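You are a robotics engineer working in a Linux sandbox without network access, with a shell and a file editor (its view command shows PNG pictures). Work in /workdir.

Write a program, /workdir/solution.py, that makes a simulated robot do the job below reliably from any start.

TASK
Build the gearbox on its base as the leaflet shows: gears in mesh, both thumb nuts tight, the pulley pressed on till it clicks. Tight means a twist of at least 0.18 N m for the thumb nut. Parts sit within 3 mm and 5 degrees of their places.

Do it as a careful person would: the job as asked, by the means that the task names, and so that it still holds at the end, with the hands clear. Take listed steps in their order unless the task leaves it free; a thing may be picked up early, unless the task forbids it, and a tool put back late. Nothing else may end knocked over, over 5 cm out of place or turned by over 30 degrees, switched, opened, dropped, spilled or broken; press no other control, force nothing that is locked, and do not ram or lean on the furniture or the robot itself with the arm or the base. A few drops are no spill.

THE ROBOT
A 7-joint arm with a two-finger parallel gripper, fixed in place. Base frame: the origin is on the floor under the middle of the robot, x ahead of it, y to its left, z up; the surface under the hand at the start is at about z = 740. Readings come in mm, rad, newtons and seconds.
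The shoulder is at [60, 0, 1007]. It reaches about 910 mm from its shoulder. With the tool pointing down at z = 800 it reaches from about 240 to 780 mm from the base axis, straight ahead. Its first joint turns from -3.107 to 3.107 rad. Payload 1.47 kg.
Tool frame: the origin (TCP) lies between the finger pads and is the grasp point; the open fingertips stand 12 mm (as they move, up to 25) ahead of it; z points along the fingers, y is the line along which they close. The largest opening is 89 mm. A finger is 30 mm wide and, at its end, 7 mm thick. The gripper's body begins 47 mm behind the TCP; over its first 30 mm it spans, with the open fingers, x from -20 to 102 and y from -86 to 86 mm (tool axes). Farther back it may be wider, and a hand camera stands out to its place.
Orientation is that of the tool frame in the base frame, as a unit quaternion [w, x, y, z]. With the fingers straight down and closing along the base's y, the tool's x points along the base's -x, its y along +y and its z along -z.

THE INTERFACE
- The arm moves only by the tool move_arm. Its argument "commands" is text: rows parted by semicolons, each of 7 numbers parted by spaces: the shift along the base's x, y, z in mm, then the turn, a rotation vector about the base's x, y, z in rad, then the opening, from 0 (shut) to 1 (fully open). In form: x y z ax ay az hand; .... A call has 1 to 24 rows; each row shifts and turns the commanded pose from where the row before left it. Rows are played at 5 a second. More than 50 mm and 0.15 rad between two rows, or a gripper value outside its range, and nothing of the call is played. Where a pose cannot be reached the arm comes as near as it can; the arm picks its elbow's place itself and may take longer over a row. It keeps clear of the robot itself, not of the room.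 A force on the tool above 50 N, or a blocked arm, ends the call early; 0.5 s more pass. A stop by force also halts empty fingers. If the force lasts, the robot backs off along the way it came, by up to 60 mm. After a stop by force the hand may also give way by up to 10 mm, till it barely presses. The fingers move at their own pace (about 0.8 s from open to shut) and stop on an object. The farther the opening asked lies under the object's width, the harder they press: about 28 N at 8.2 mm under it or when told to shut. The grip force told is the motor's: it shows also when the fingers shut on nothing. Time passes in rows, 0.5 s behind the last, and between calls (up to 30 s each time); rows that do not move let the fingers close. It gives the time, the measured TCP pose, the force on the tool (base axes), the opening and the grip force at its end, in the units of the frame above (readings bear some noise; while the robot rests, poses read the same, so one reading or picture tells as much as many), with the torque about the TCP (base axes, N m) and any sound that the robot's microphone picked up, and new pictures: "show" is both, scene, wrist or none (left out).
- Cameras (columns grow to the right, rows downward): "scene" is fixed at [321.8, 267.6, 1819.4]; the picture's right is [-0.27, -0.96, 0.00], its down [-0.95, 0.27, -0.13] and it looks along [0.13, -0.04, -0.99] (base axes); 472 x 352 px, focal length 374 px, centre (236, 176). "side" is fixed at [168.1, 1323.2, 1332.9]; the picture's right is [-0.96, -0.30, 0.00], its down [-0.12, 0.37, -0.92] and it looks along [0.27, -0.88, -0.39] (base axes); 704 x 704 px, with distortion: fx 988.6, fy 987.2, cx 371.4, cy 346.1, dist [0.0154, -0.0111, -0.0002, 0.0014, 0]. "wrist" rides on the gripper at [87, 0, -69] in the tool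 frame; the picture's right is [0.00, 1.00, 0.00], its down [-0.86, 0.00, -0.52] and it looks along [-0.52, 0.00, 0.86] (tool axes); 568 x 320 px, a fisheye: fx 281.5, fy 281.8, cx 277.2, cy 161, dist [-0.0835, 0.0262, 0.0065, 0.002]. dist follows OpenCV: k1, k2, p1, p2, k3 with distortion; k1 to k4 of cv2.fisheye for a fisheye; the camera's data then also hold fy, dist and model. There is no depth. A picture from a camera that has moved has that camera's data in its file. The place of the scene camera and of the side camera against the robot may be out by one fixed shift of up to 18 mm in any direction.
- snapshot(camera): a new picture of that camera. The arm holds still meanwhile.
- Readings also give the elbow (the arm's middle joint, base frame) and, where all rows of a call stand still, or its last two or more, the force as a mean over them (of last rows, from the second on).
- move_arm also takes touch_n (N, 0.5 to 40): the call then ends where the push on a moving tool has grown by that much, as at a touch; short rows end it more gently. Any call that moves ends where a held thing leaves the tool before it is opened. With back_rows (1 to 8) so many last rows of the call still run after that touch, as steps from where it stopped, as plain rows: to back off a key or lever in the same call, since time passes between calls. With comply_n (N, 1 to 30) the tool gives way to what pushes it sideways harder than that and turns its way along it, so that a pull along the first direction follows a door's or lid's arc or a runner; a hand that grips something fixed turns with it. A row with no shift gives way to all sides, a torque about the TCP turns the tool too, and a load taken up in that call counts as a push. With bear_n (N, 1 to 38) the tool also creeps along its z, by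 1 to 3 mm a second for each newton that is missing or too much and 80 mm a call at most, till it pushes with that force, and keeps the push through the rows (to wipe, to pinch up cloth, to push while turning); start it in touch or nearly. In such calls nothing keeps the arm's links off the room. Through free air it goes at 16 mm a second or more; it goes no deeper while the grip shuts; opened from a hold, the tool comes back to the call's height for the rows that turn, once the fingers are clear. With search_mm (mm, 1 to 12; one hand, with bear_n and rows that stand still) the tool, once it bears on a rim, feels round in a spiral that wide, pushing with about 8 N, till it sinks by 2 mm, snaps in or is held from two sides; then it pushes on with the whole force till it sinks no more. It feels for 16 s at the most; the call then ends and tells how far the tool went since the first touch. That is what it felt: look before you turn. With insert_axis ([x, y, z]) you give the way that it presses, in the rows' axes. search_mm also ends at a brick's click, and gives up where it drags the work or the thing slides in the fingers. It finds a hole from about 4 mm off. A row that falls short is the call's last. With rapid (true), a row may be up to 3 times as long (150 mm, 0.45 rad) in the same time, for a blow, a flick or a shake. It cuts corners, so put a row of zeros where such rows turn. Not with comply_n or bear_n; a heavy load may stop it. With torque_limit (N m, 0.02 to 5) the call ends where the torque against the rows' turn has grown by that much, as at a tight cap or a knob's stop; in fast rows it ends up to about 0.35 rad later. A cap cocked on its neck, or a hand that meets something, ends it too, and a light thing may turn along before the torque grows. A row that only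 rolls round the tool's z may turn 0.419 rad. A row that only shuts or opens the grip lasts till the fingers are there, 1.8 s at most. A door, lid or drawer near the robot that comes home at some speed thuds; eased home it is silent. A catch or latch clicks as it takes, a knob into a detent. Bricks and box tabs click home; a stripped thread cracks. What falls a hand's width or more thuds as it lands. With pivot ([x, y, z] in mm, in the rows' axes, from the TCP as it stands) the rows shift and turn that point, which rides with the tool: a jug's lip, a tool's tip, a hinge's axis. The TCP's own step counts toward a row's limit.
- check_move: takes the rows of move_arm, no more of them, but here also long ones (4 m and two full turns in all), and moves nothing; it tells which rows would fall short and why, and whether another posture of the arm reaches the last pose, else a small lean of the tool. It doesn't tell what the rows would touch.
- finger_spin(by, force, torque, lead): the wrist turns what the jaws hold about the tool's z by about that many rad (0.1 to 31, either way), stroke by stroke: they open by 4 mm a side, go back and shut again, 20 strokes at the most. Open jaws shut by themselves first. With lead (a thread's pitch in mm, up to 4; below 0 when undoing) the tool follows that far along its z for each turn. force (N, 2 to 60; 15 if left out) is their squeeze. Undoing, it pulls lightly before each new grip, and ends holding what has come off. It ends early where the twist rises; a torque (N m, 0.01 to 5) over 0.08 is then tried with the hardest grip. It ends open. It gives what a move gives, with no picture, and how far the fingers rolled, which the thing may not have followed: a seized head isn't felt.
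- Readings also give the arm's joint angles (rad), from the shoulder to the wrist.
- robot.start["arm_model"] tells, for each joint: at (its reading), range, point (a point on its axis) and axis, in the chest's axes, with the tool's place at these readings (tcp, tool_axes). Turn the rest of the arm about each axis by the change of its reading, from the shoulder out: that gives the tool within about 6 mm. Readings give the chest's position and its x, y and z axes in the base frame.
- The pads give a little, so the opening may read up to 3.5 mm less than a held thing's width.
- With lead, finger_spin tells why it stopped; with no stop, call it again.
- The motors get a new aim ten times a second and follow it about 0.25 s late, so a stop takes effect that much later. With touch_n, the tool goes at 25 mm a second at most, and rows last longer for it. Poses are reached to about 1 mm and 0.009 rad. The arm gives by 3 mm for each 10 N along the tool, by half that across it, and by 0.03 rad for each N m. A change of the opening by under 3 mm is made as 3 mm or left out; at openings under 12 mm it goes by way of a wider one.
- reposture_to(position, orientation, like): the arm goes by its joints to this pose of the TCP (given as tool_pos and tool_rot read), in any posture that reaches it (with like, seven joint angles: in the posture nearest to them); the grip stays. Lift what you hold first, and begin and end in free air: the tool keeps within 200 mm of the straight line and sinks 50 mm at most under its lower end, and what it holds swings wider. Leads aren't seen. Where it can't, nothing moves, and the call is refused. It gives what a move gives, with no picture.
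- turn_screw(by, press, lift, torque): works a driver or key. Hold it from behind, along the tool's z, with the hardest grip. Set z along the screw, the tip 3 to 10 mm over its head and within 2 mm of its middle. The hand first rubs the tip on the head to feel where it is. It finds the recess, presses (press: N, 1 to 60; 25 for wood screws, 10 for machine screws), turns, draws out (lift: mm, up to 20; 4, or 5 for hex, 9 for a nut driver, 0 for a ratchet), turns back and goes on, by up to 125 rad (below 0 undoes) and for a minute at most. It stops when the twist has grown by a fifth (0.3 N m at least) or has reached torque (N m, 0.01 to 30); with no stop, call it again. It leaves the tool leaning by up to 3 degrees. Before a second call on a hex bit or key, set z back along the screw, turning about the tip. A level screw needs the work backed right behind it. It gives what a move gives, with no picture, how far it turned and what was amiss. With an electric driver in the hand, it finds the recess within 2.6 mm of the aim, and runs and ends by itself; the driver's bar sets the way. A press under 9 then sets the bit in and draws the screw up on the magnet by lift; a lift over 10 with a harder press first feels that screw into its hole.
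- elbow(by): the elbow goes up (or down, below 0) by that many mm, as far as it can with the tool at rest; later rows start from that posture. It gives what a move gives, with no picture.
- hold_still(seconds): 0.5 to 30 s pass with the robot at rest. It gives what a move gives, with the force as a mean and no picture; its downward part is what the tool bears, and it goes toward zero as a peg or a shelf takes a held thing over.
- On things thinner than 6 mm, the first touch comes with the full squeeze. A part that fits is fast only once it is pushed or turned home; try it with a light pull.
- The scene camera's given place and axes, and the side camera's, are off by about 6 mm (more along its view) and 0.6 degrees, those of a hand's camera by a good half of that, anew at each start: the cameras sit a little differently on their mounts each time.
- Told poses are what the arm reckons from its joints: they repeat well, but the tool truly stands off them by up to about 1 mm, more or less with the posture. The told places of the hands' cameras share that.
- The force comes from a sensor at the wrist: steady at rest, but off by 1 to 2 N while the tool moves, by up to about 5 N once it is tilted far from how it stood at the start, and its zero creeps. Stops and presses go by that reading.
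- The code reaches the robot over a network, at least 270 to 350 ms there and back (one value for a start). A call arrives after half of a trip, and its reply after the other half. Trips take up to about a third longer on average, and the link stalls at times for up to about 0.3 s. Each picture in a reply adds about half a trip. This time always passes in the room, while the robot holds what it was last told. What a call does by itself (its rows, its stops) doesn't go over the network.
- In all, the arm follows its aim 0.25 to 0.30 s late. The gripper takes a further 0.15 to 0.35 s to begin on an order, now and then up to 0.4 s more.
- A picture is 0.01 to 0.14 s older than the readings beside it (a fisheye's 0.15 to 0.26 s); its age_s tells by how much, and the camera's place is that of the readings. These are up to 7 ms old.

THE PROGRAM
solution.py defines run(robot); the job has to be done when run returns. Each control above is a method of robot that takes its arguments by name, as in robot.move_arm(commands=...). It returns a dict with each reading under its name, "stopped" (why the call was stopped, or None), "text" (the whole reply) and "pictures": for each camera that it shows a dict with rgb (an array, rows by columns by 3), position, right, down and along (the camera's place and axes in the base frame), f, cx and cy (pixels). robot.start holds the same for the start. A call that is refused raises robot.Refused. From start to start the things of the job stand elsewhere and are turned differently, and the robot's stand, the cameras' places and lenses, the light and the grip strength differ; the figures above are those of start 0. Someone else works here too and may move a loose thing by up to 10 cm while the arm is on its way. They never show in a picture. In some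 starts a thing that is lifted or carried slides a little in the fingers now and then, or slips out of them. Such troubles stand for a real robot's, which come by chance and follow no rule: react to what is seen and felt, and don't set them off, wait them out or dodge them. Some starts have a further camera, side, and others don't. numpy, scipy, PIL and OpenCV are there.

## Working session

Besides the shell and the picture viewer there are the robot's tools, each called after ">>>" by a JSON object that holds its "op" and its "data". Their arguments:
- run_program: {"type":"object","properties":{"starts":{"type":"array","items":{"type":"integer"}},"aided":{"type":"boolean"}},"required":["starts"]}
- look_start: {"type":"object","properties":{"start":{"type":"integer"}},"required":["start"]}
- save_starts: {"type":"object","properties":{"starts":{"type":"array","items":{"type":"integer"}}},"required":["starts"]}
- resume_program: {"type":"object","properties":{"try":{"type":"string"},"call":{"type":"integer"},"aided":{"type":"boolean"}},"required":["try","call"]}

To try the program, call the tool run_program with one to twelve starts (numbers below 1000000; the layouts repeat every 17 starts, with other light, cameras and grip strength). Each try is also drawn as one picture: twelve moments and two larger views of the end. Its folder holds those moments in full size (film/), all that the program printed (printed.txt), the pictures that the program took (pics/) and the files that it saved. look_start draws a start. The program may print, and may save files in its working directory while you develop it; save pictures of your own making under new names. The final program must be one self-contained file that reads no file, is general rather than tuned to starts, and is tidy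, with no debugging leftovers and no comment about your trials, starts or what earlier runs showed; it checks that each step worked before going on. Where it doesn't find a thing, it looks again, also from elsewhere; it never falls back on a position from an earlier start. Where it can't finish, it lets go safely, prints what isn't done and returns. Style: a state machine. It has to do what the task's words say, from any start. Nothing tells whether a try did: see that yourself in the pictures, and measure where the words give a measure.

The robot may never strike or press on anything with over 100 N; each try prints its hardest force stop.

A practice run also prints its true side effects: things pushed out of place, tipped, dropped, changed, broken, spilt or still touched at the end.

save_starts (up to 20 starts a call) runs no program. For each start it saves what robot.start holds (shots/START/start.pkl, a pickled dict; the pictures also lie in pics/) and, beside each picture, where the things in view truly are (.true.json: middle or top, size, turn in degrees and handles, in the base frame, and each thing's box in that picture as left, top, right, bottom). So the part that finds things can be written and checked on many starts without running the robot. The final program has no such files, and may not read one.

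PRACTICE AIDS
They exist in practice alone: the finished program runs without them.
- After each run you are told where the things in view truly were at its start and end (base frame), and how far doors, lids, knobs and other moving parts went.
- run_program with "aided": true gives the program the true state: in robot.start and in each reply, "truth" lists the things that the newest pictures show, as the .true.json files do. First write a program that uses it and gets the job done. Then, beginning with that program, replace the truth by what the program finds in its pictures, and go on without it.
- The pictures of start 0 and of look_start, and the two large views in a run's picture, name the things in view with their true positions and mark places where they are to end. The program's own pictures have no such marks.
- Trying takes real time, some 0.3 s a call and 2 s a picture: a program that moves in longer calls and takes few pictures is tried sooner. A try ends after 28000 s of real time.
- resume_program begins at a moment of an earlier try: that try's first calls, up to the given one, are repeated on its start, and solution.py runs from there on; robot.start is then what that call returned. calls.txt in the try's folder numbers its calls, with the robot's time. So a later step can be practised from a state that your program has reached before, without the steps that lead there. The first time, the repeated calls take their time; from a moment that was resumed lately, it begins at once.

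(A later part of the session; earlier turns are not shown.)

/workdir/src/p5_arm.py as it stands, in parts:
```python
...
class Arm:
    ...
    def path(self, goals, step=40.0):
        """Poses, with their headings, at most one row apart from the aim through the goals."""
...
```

View /workdir/view/ends_040_0.png

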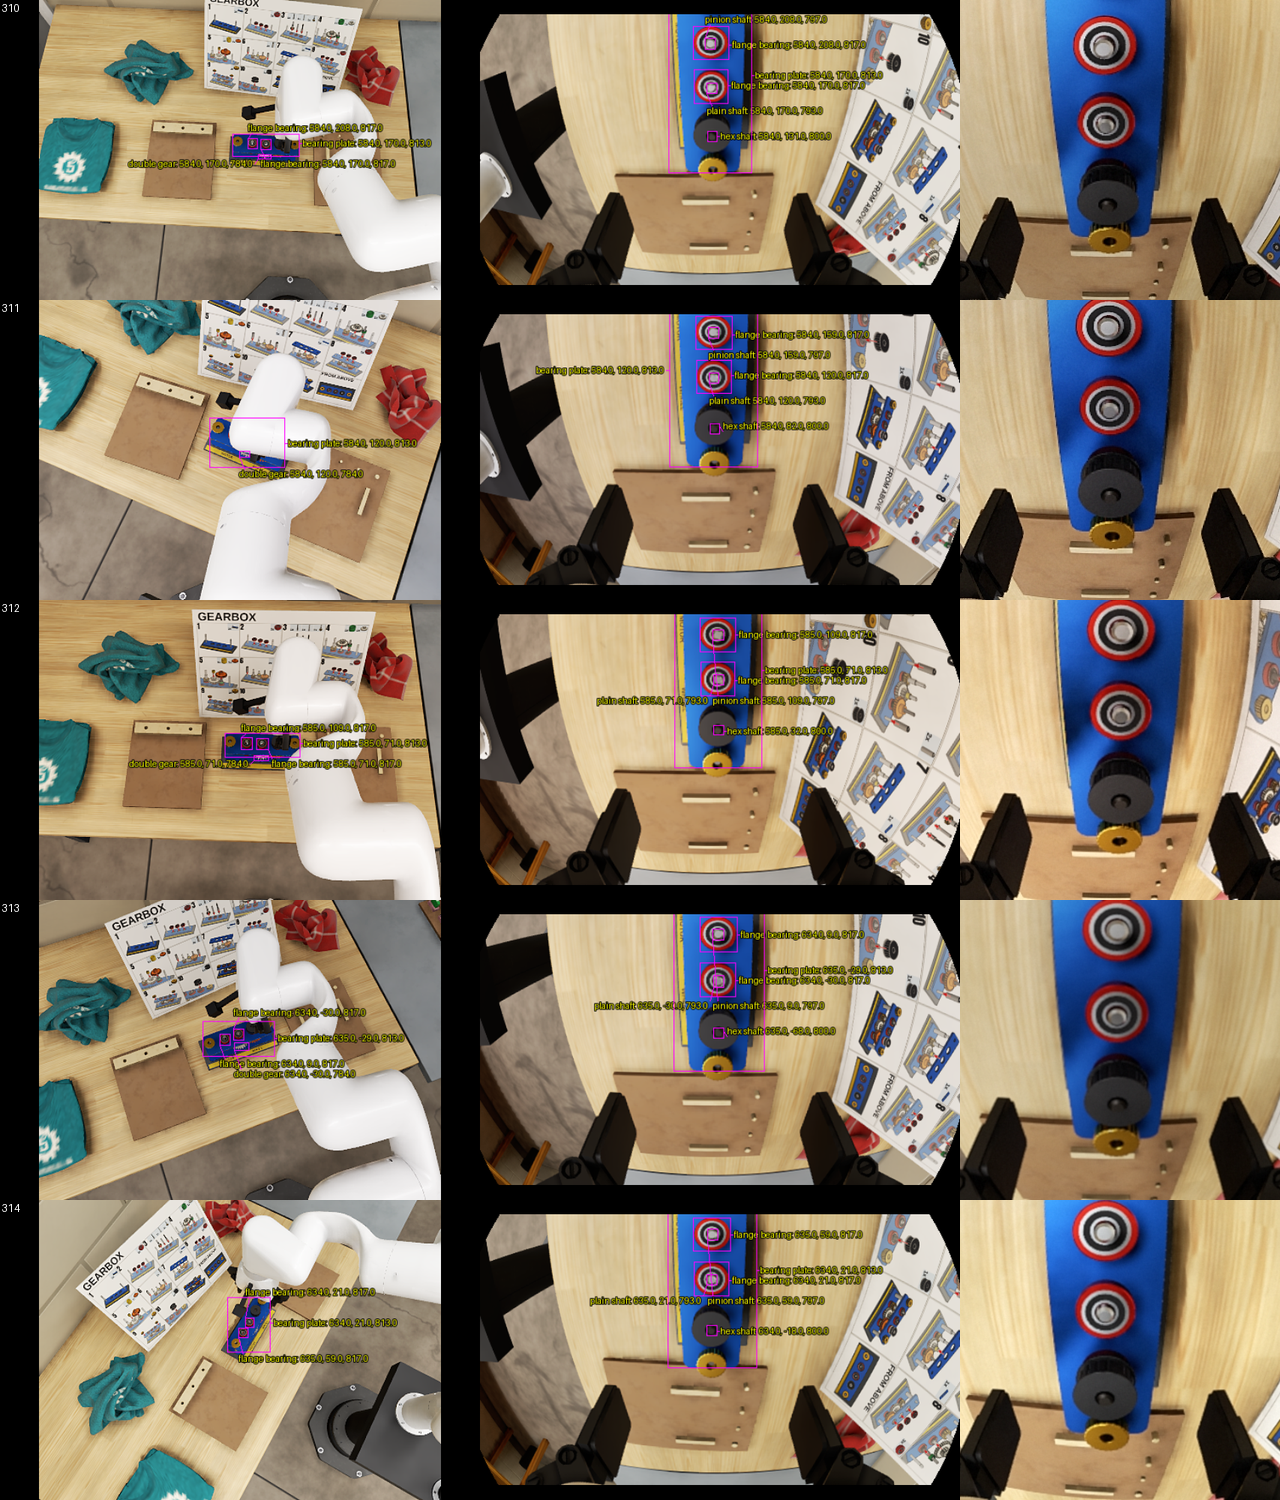

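View /workdir/view/ends_040_1.png

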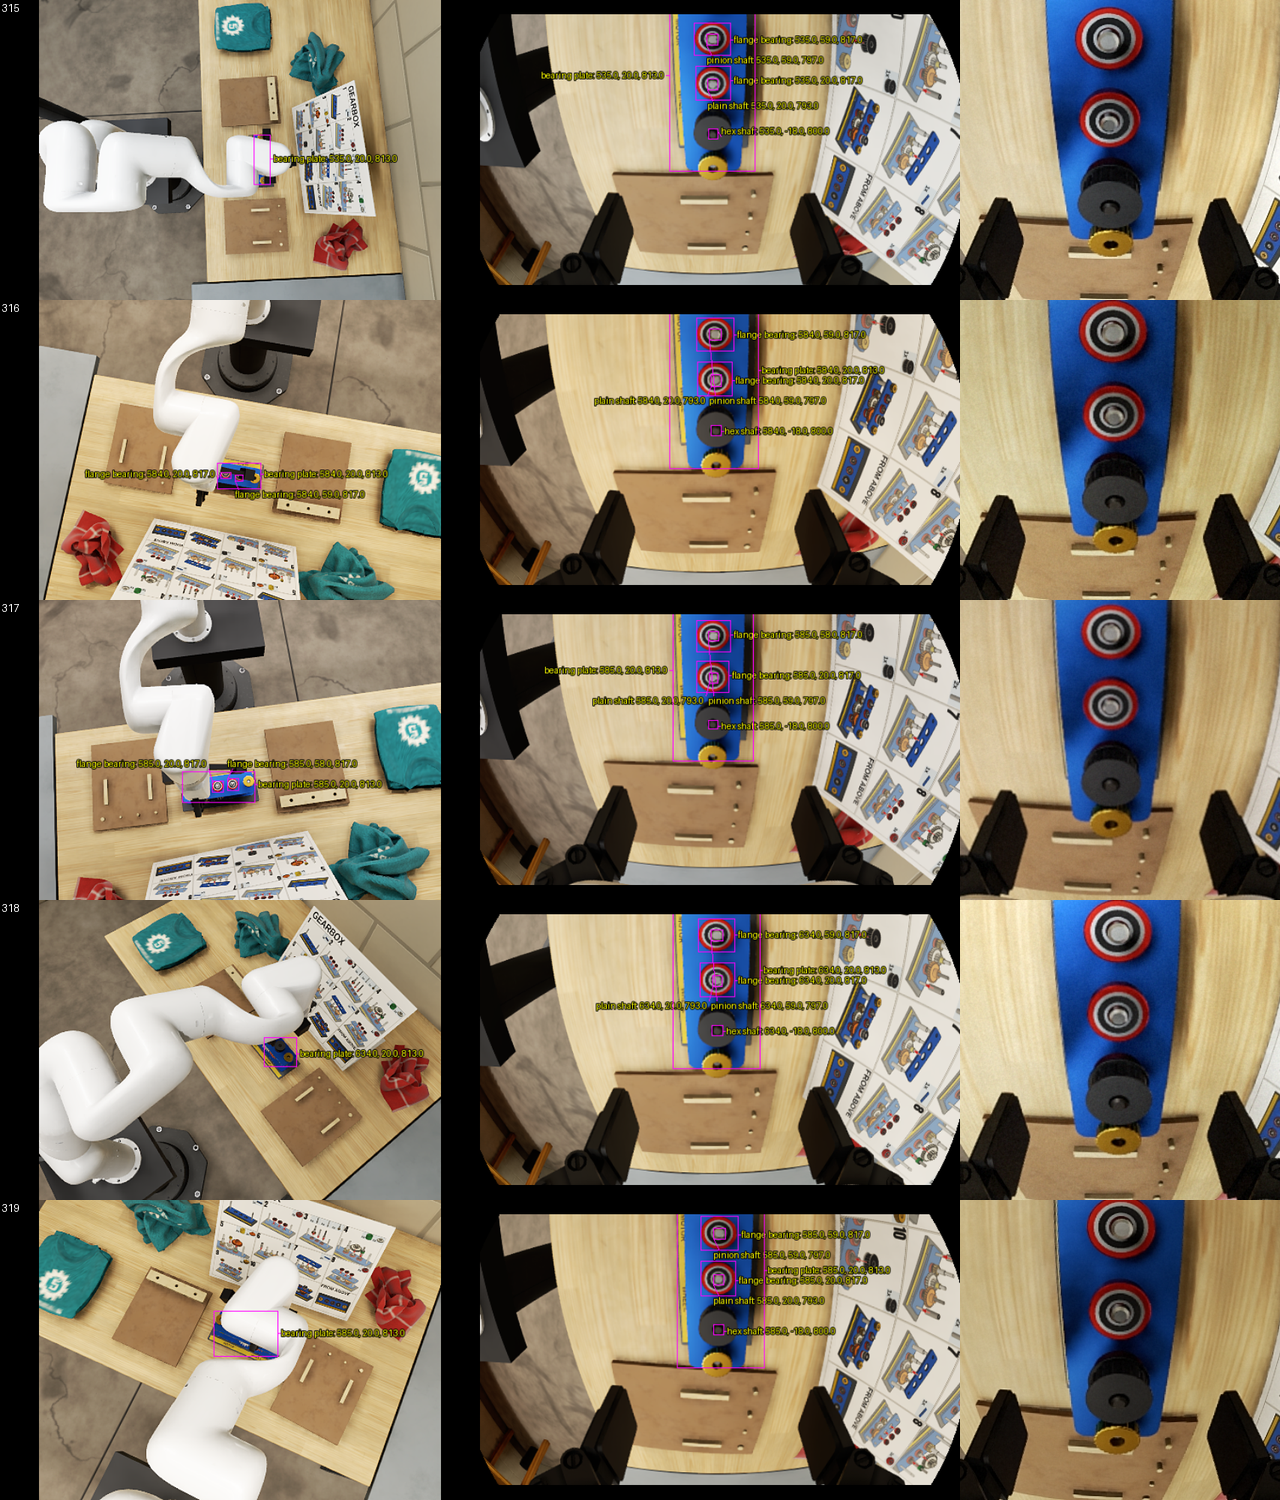

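```bash
cd /workdir && cat dev/sheet.py; cat dev/ends.py; ls -d */*040* */*/*040* 2>/dev/null | head -20
```

```text
import sys,glob,os
from PIL import Image, ImageDraw
run,s,a,b=sys.argv[1],sys.argv[2],int(sys.argv[3]),int(sys.argv[4])
fs=[f for f in sorted(glob.glob(f'runs/{run}_start{s}/pics/*_wrist.png')) if a<=int(os.path.basename(f).split('_')[0])<=b]
cols=4; W,H=355,200
out=Image.new('RGB',(W*cols,H*((len(fs)+cols-1)//cols)))
for i,f in enumerate(fs):
    out.paste(Image.open(f).convert('RGB').resize((W,H),Image.LANCZOS),(W*(i%cols),H*(i//cols)))
    ImageDraw.Draw(out).text((W*(i%cols)+2,H*(i//cols)+2),os.path.basename(f)[:3],fill='cyan')
out.save('view/a.png'); print(len(fs))
import sys,glob
from PIL import Image, ImageDraw
run=sys.argv[1]
ds=sorted(glob.glob(f'runs/{run}_start*'))
for k in range(0,len(ds),5):
    out=Image.new('RGB',(1280,300*len(ds[k:k+5])))
    for i,d in enumerate(ds[k:k+5]):
        im=Image.open(d+'/film.png').convert('RGB')
        out.paste(im.crop((0,600,1280,1000)).resize((960,300),Image.LANCZOS),(0,300*i))
        last=Image.open(sorted(glob.glob(d+'/pics/*_wrist.png'))[-1]).convert('RGB')
        w,h=last.size
        out.paste(last.crop((w//2-h*16//30,0,w//2+h*16//30,h)).resize((320,300),Image.LANCZOS),(960,300*i))
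        ImageDraw.Draw(out).text((2,300*i+2),d[-3:],fill='white')
    out.save(f'view/ends_{run}_{k//5}.png')
runs/040_start310
runs/040_start311
runs/040_start312
runs/040_start313
runs/040_start314
runs/040_start315
runs/040_start316
runs/040_start317
runs/040_start318
runs/040_start319
view/ends_040_0.png
view/ends_040_1.png
```

```bash
cd /workdir && python3 - <<'E'
import glob,os
from PIL import Image, ImageDraw
W,H=426,240
ss=['315','318','319']
out=Image.new('RGB',(W*3,H*3*len(ss)//1))
r=0
for s in ss:
    fs=sorted(glob.glob(f'runs/040_start{s}/pics/*_wrist.png'))[-9:]
    for i,f in enumerate(fs):
        x,y=W*(i%3),H*(r+i//3)
        out.paste(Image.open(f).convert('RGB').resize((W,H),Image.LANCZOS),(x,y))
        ImageDraw.Draw(out).text((x+2,y+2),s+' '+os.path.basename(f)[:3],fill='cyan')
    r+=3
out.save('view/far_nuts.png'); print(out.size)
E
for s in 310 311 312 313 314 315 316 317 318 319; do echo "== $s"; cat runs/040_start$s/printed.txt; done
```

```text
(1278, 2160)
== 310
The gearbox is built: the nuts took 0.22 and 0.23 N m, and the pulley clicked.
== 311
The gearbox is built: the nuts took 0.20 and 0.23 N m, and the pulley clicked.
== 312
The gearbox is built: the nuts took 0.23 and 0.23 N m, and the pulley clicked.
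== 313
The gearbox is built: the nuts took 0.22 and 0.25 N m, and the pulley clicked.
On the way: output gear slipped out.
== 314
The gearbox is built: the nuts took 0.23 and 0.23 N m, and the pulley clicked.
== 315
The gearbox is built: the nuts took 0.23 and 0.23 N m, and the pulley clicked.
On the way: thumb nut slipped out, thumb nut slipped out.
== 316
The gearbox is built: the nuts took 0.20 and 0.20 N m, and the pulley clicked.
On the way: hex shaft slipped out, thumb nut slipped out.
== 317
The gearbox is built: the nuts took 0.20 and 0.22 N m, and the pulley clicked.
On the way: thumb nut not gripped, thumb nut not gripped.
== 318
The gearbox is built: the nuts took 0.20 and 0.22 N m, and the pulley clicked.
== 319
The gearbox is built: the nuts took 0.24 and 0.24 N m, and the pulley clicked.
```

View /workdir/view/far_nuts.png

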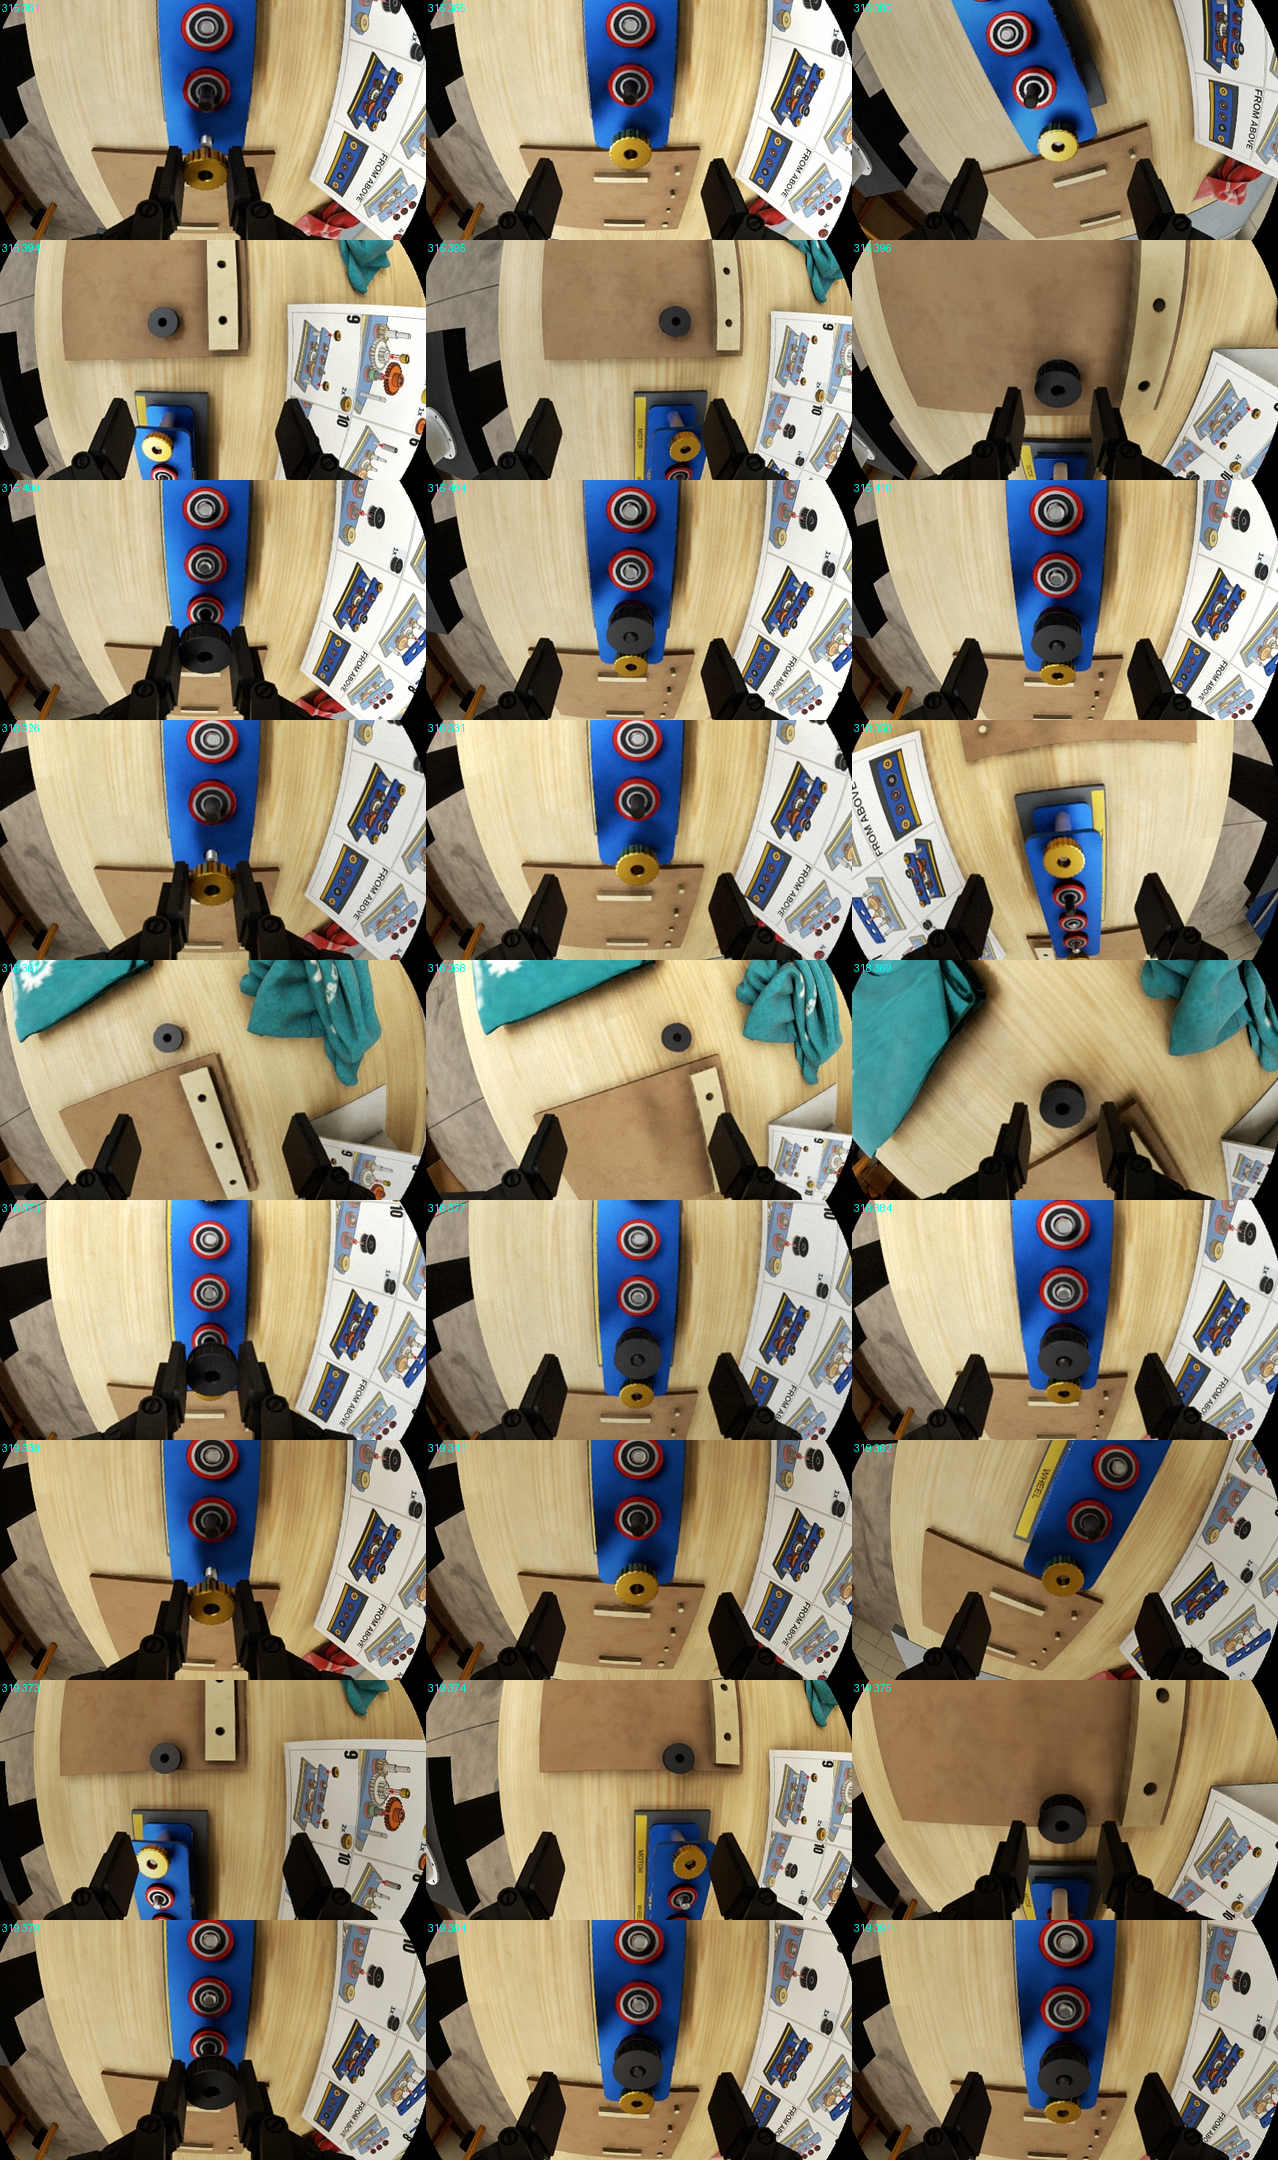

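```bash
cd /workdir && python3 dev/sheet.py 040 318 270 326; ls runs/040_start318/film | head -40
```

```text
11
00_0s.png
01_41s.png
02_81s.png
03_155s.png
04_227s.png
05_315s.png
06_432s.png
07_606s.png
08_851s.png
09_1010s.png
10_1259s.png
11_1404s.png
```

View /workdir/view/a.png

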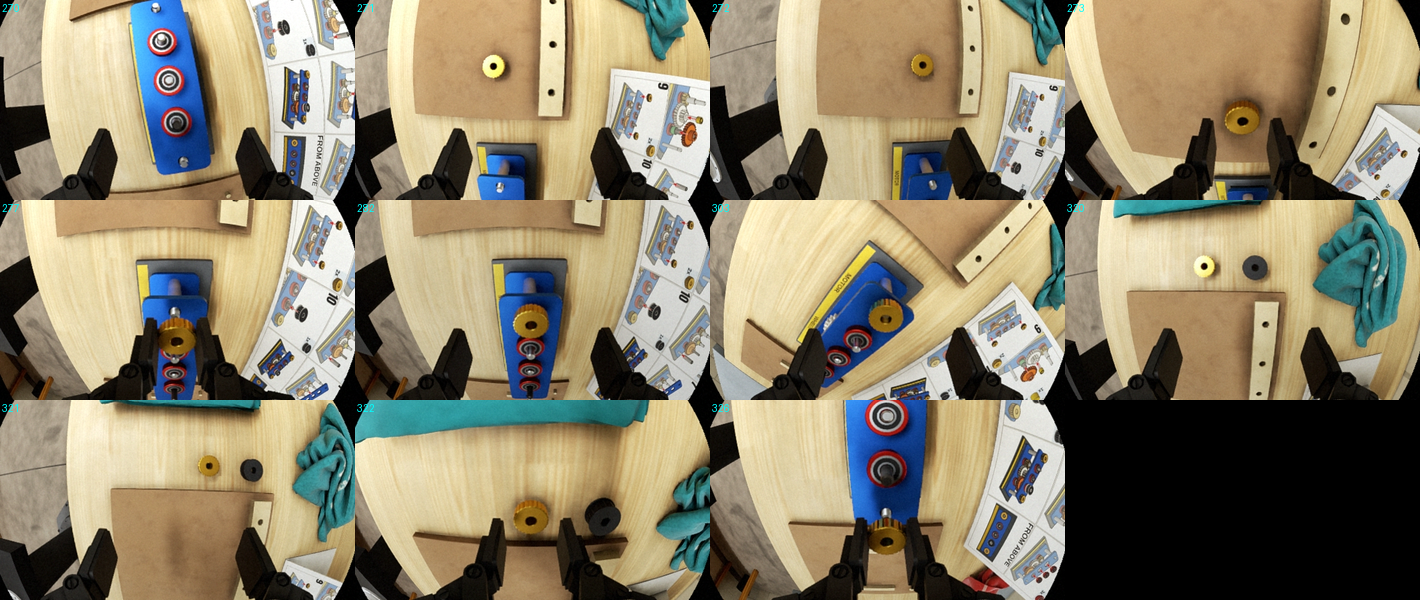

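View /workdir/runs/040_start318/film.png

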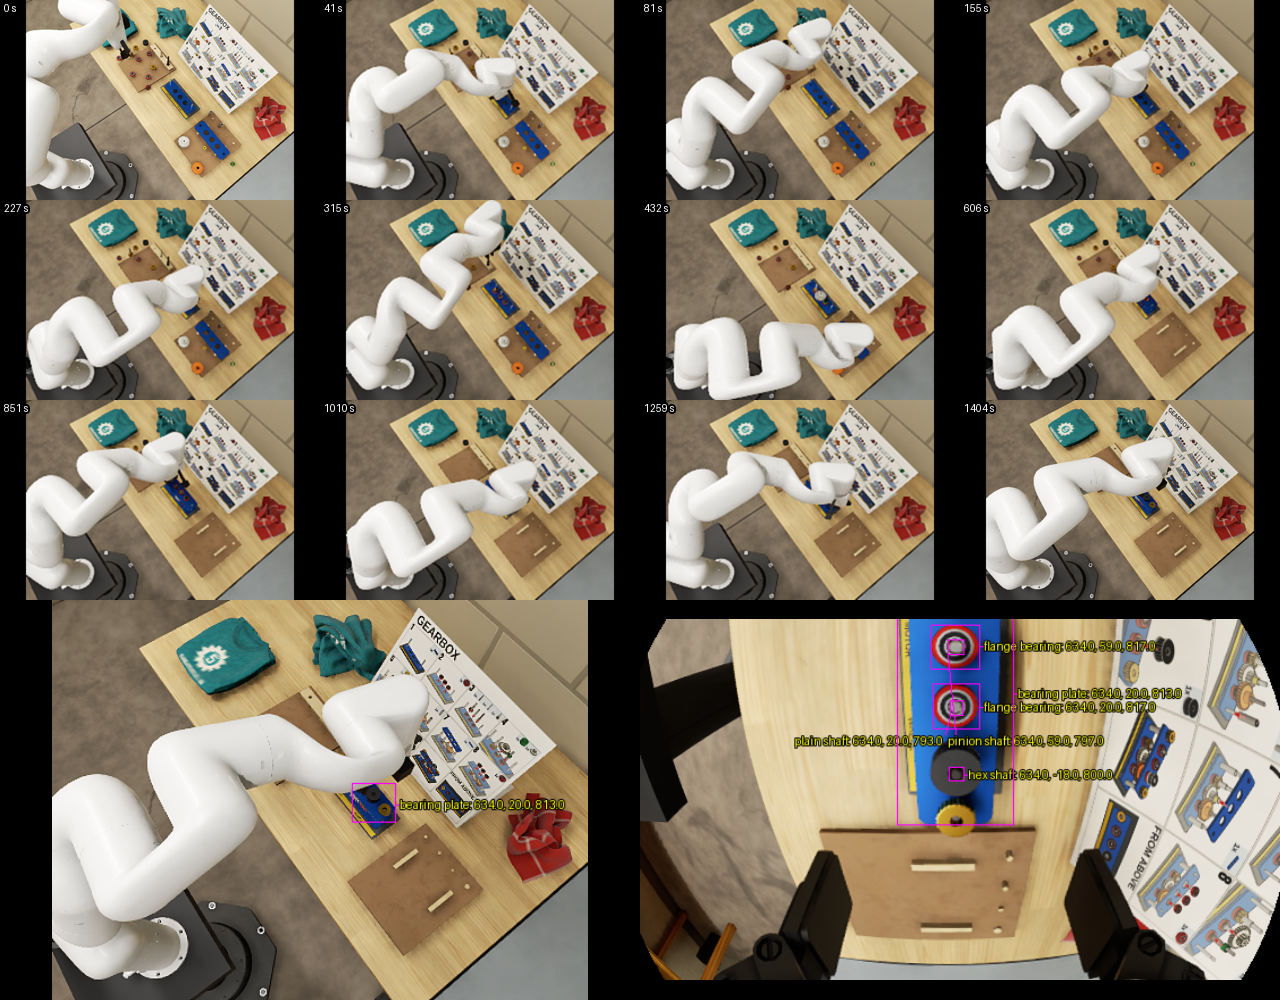

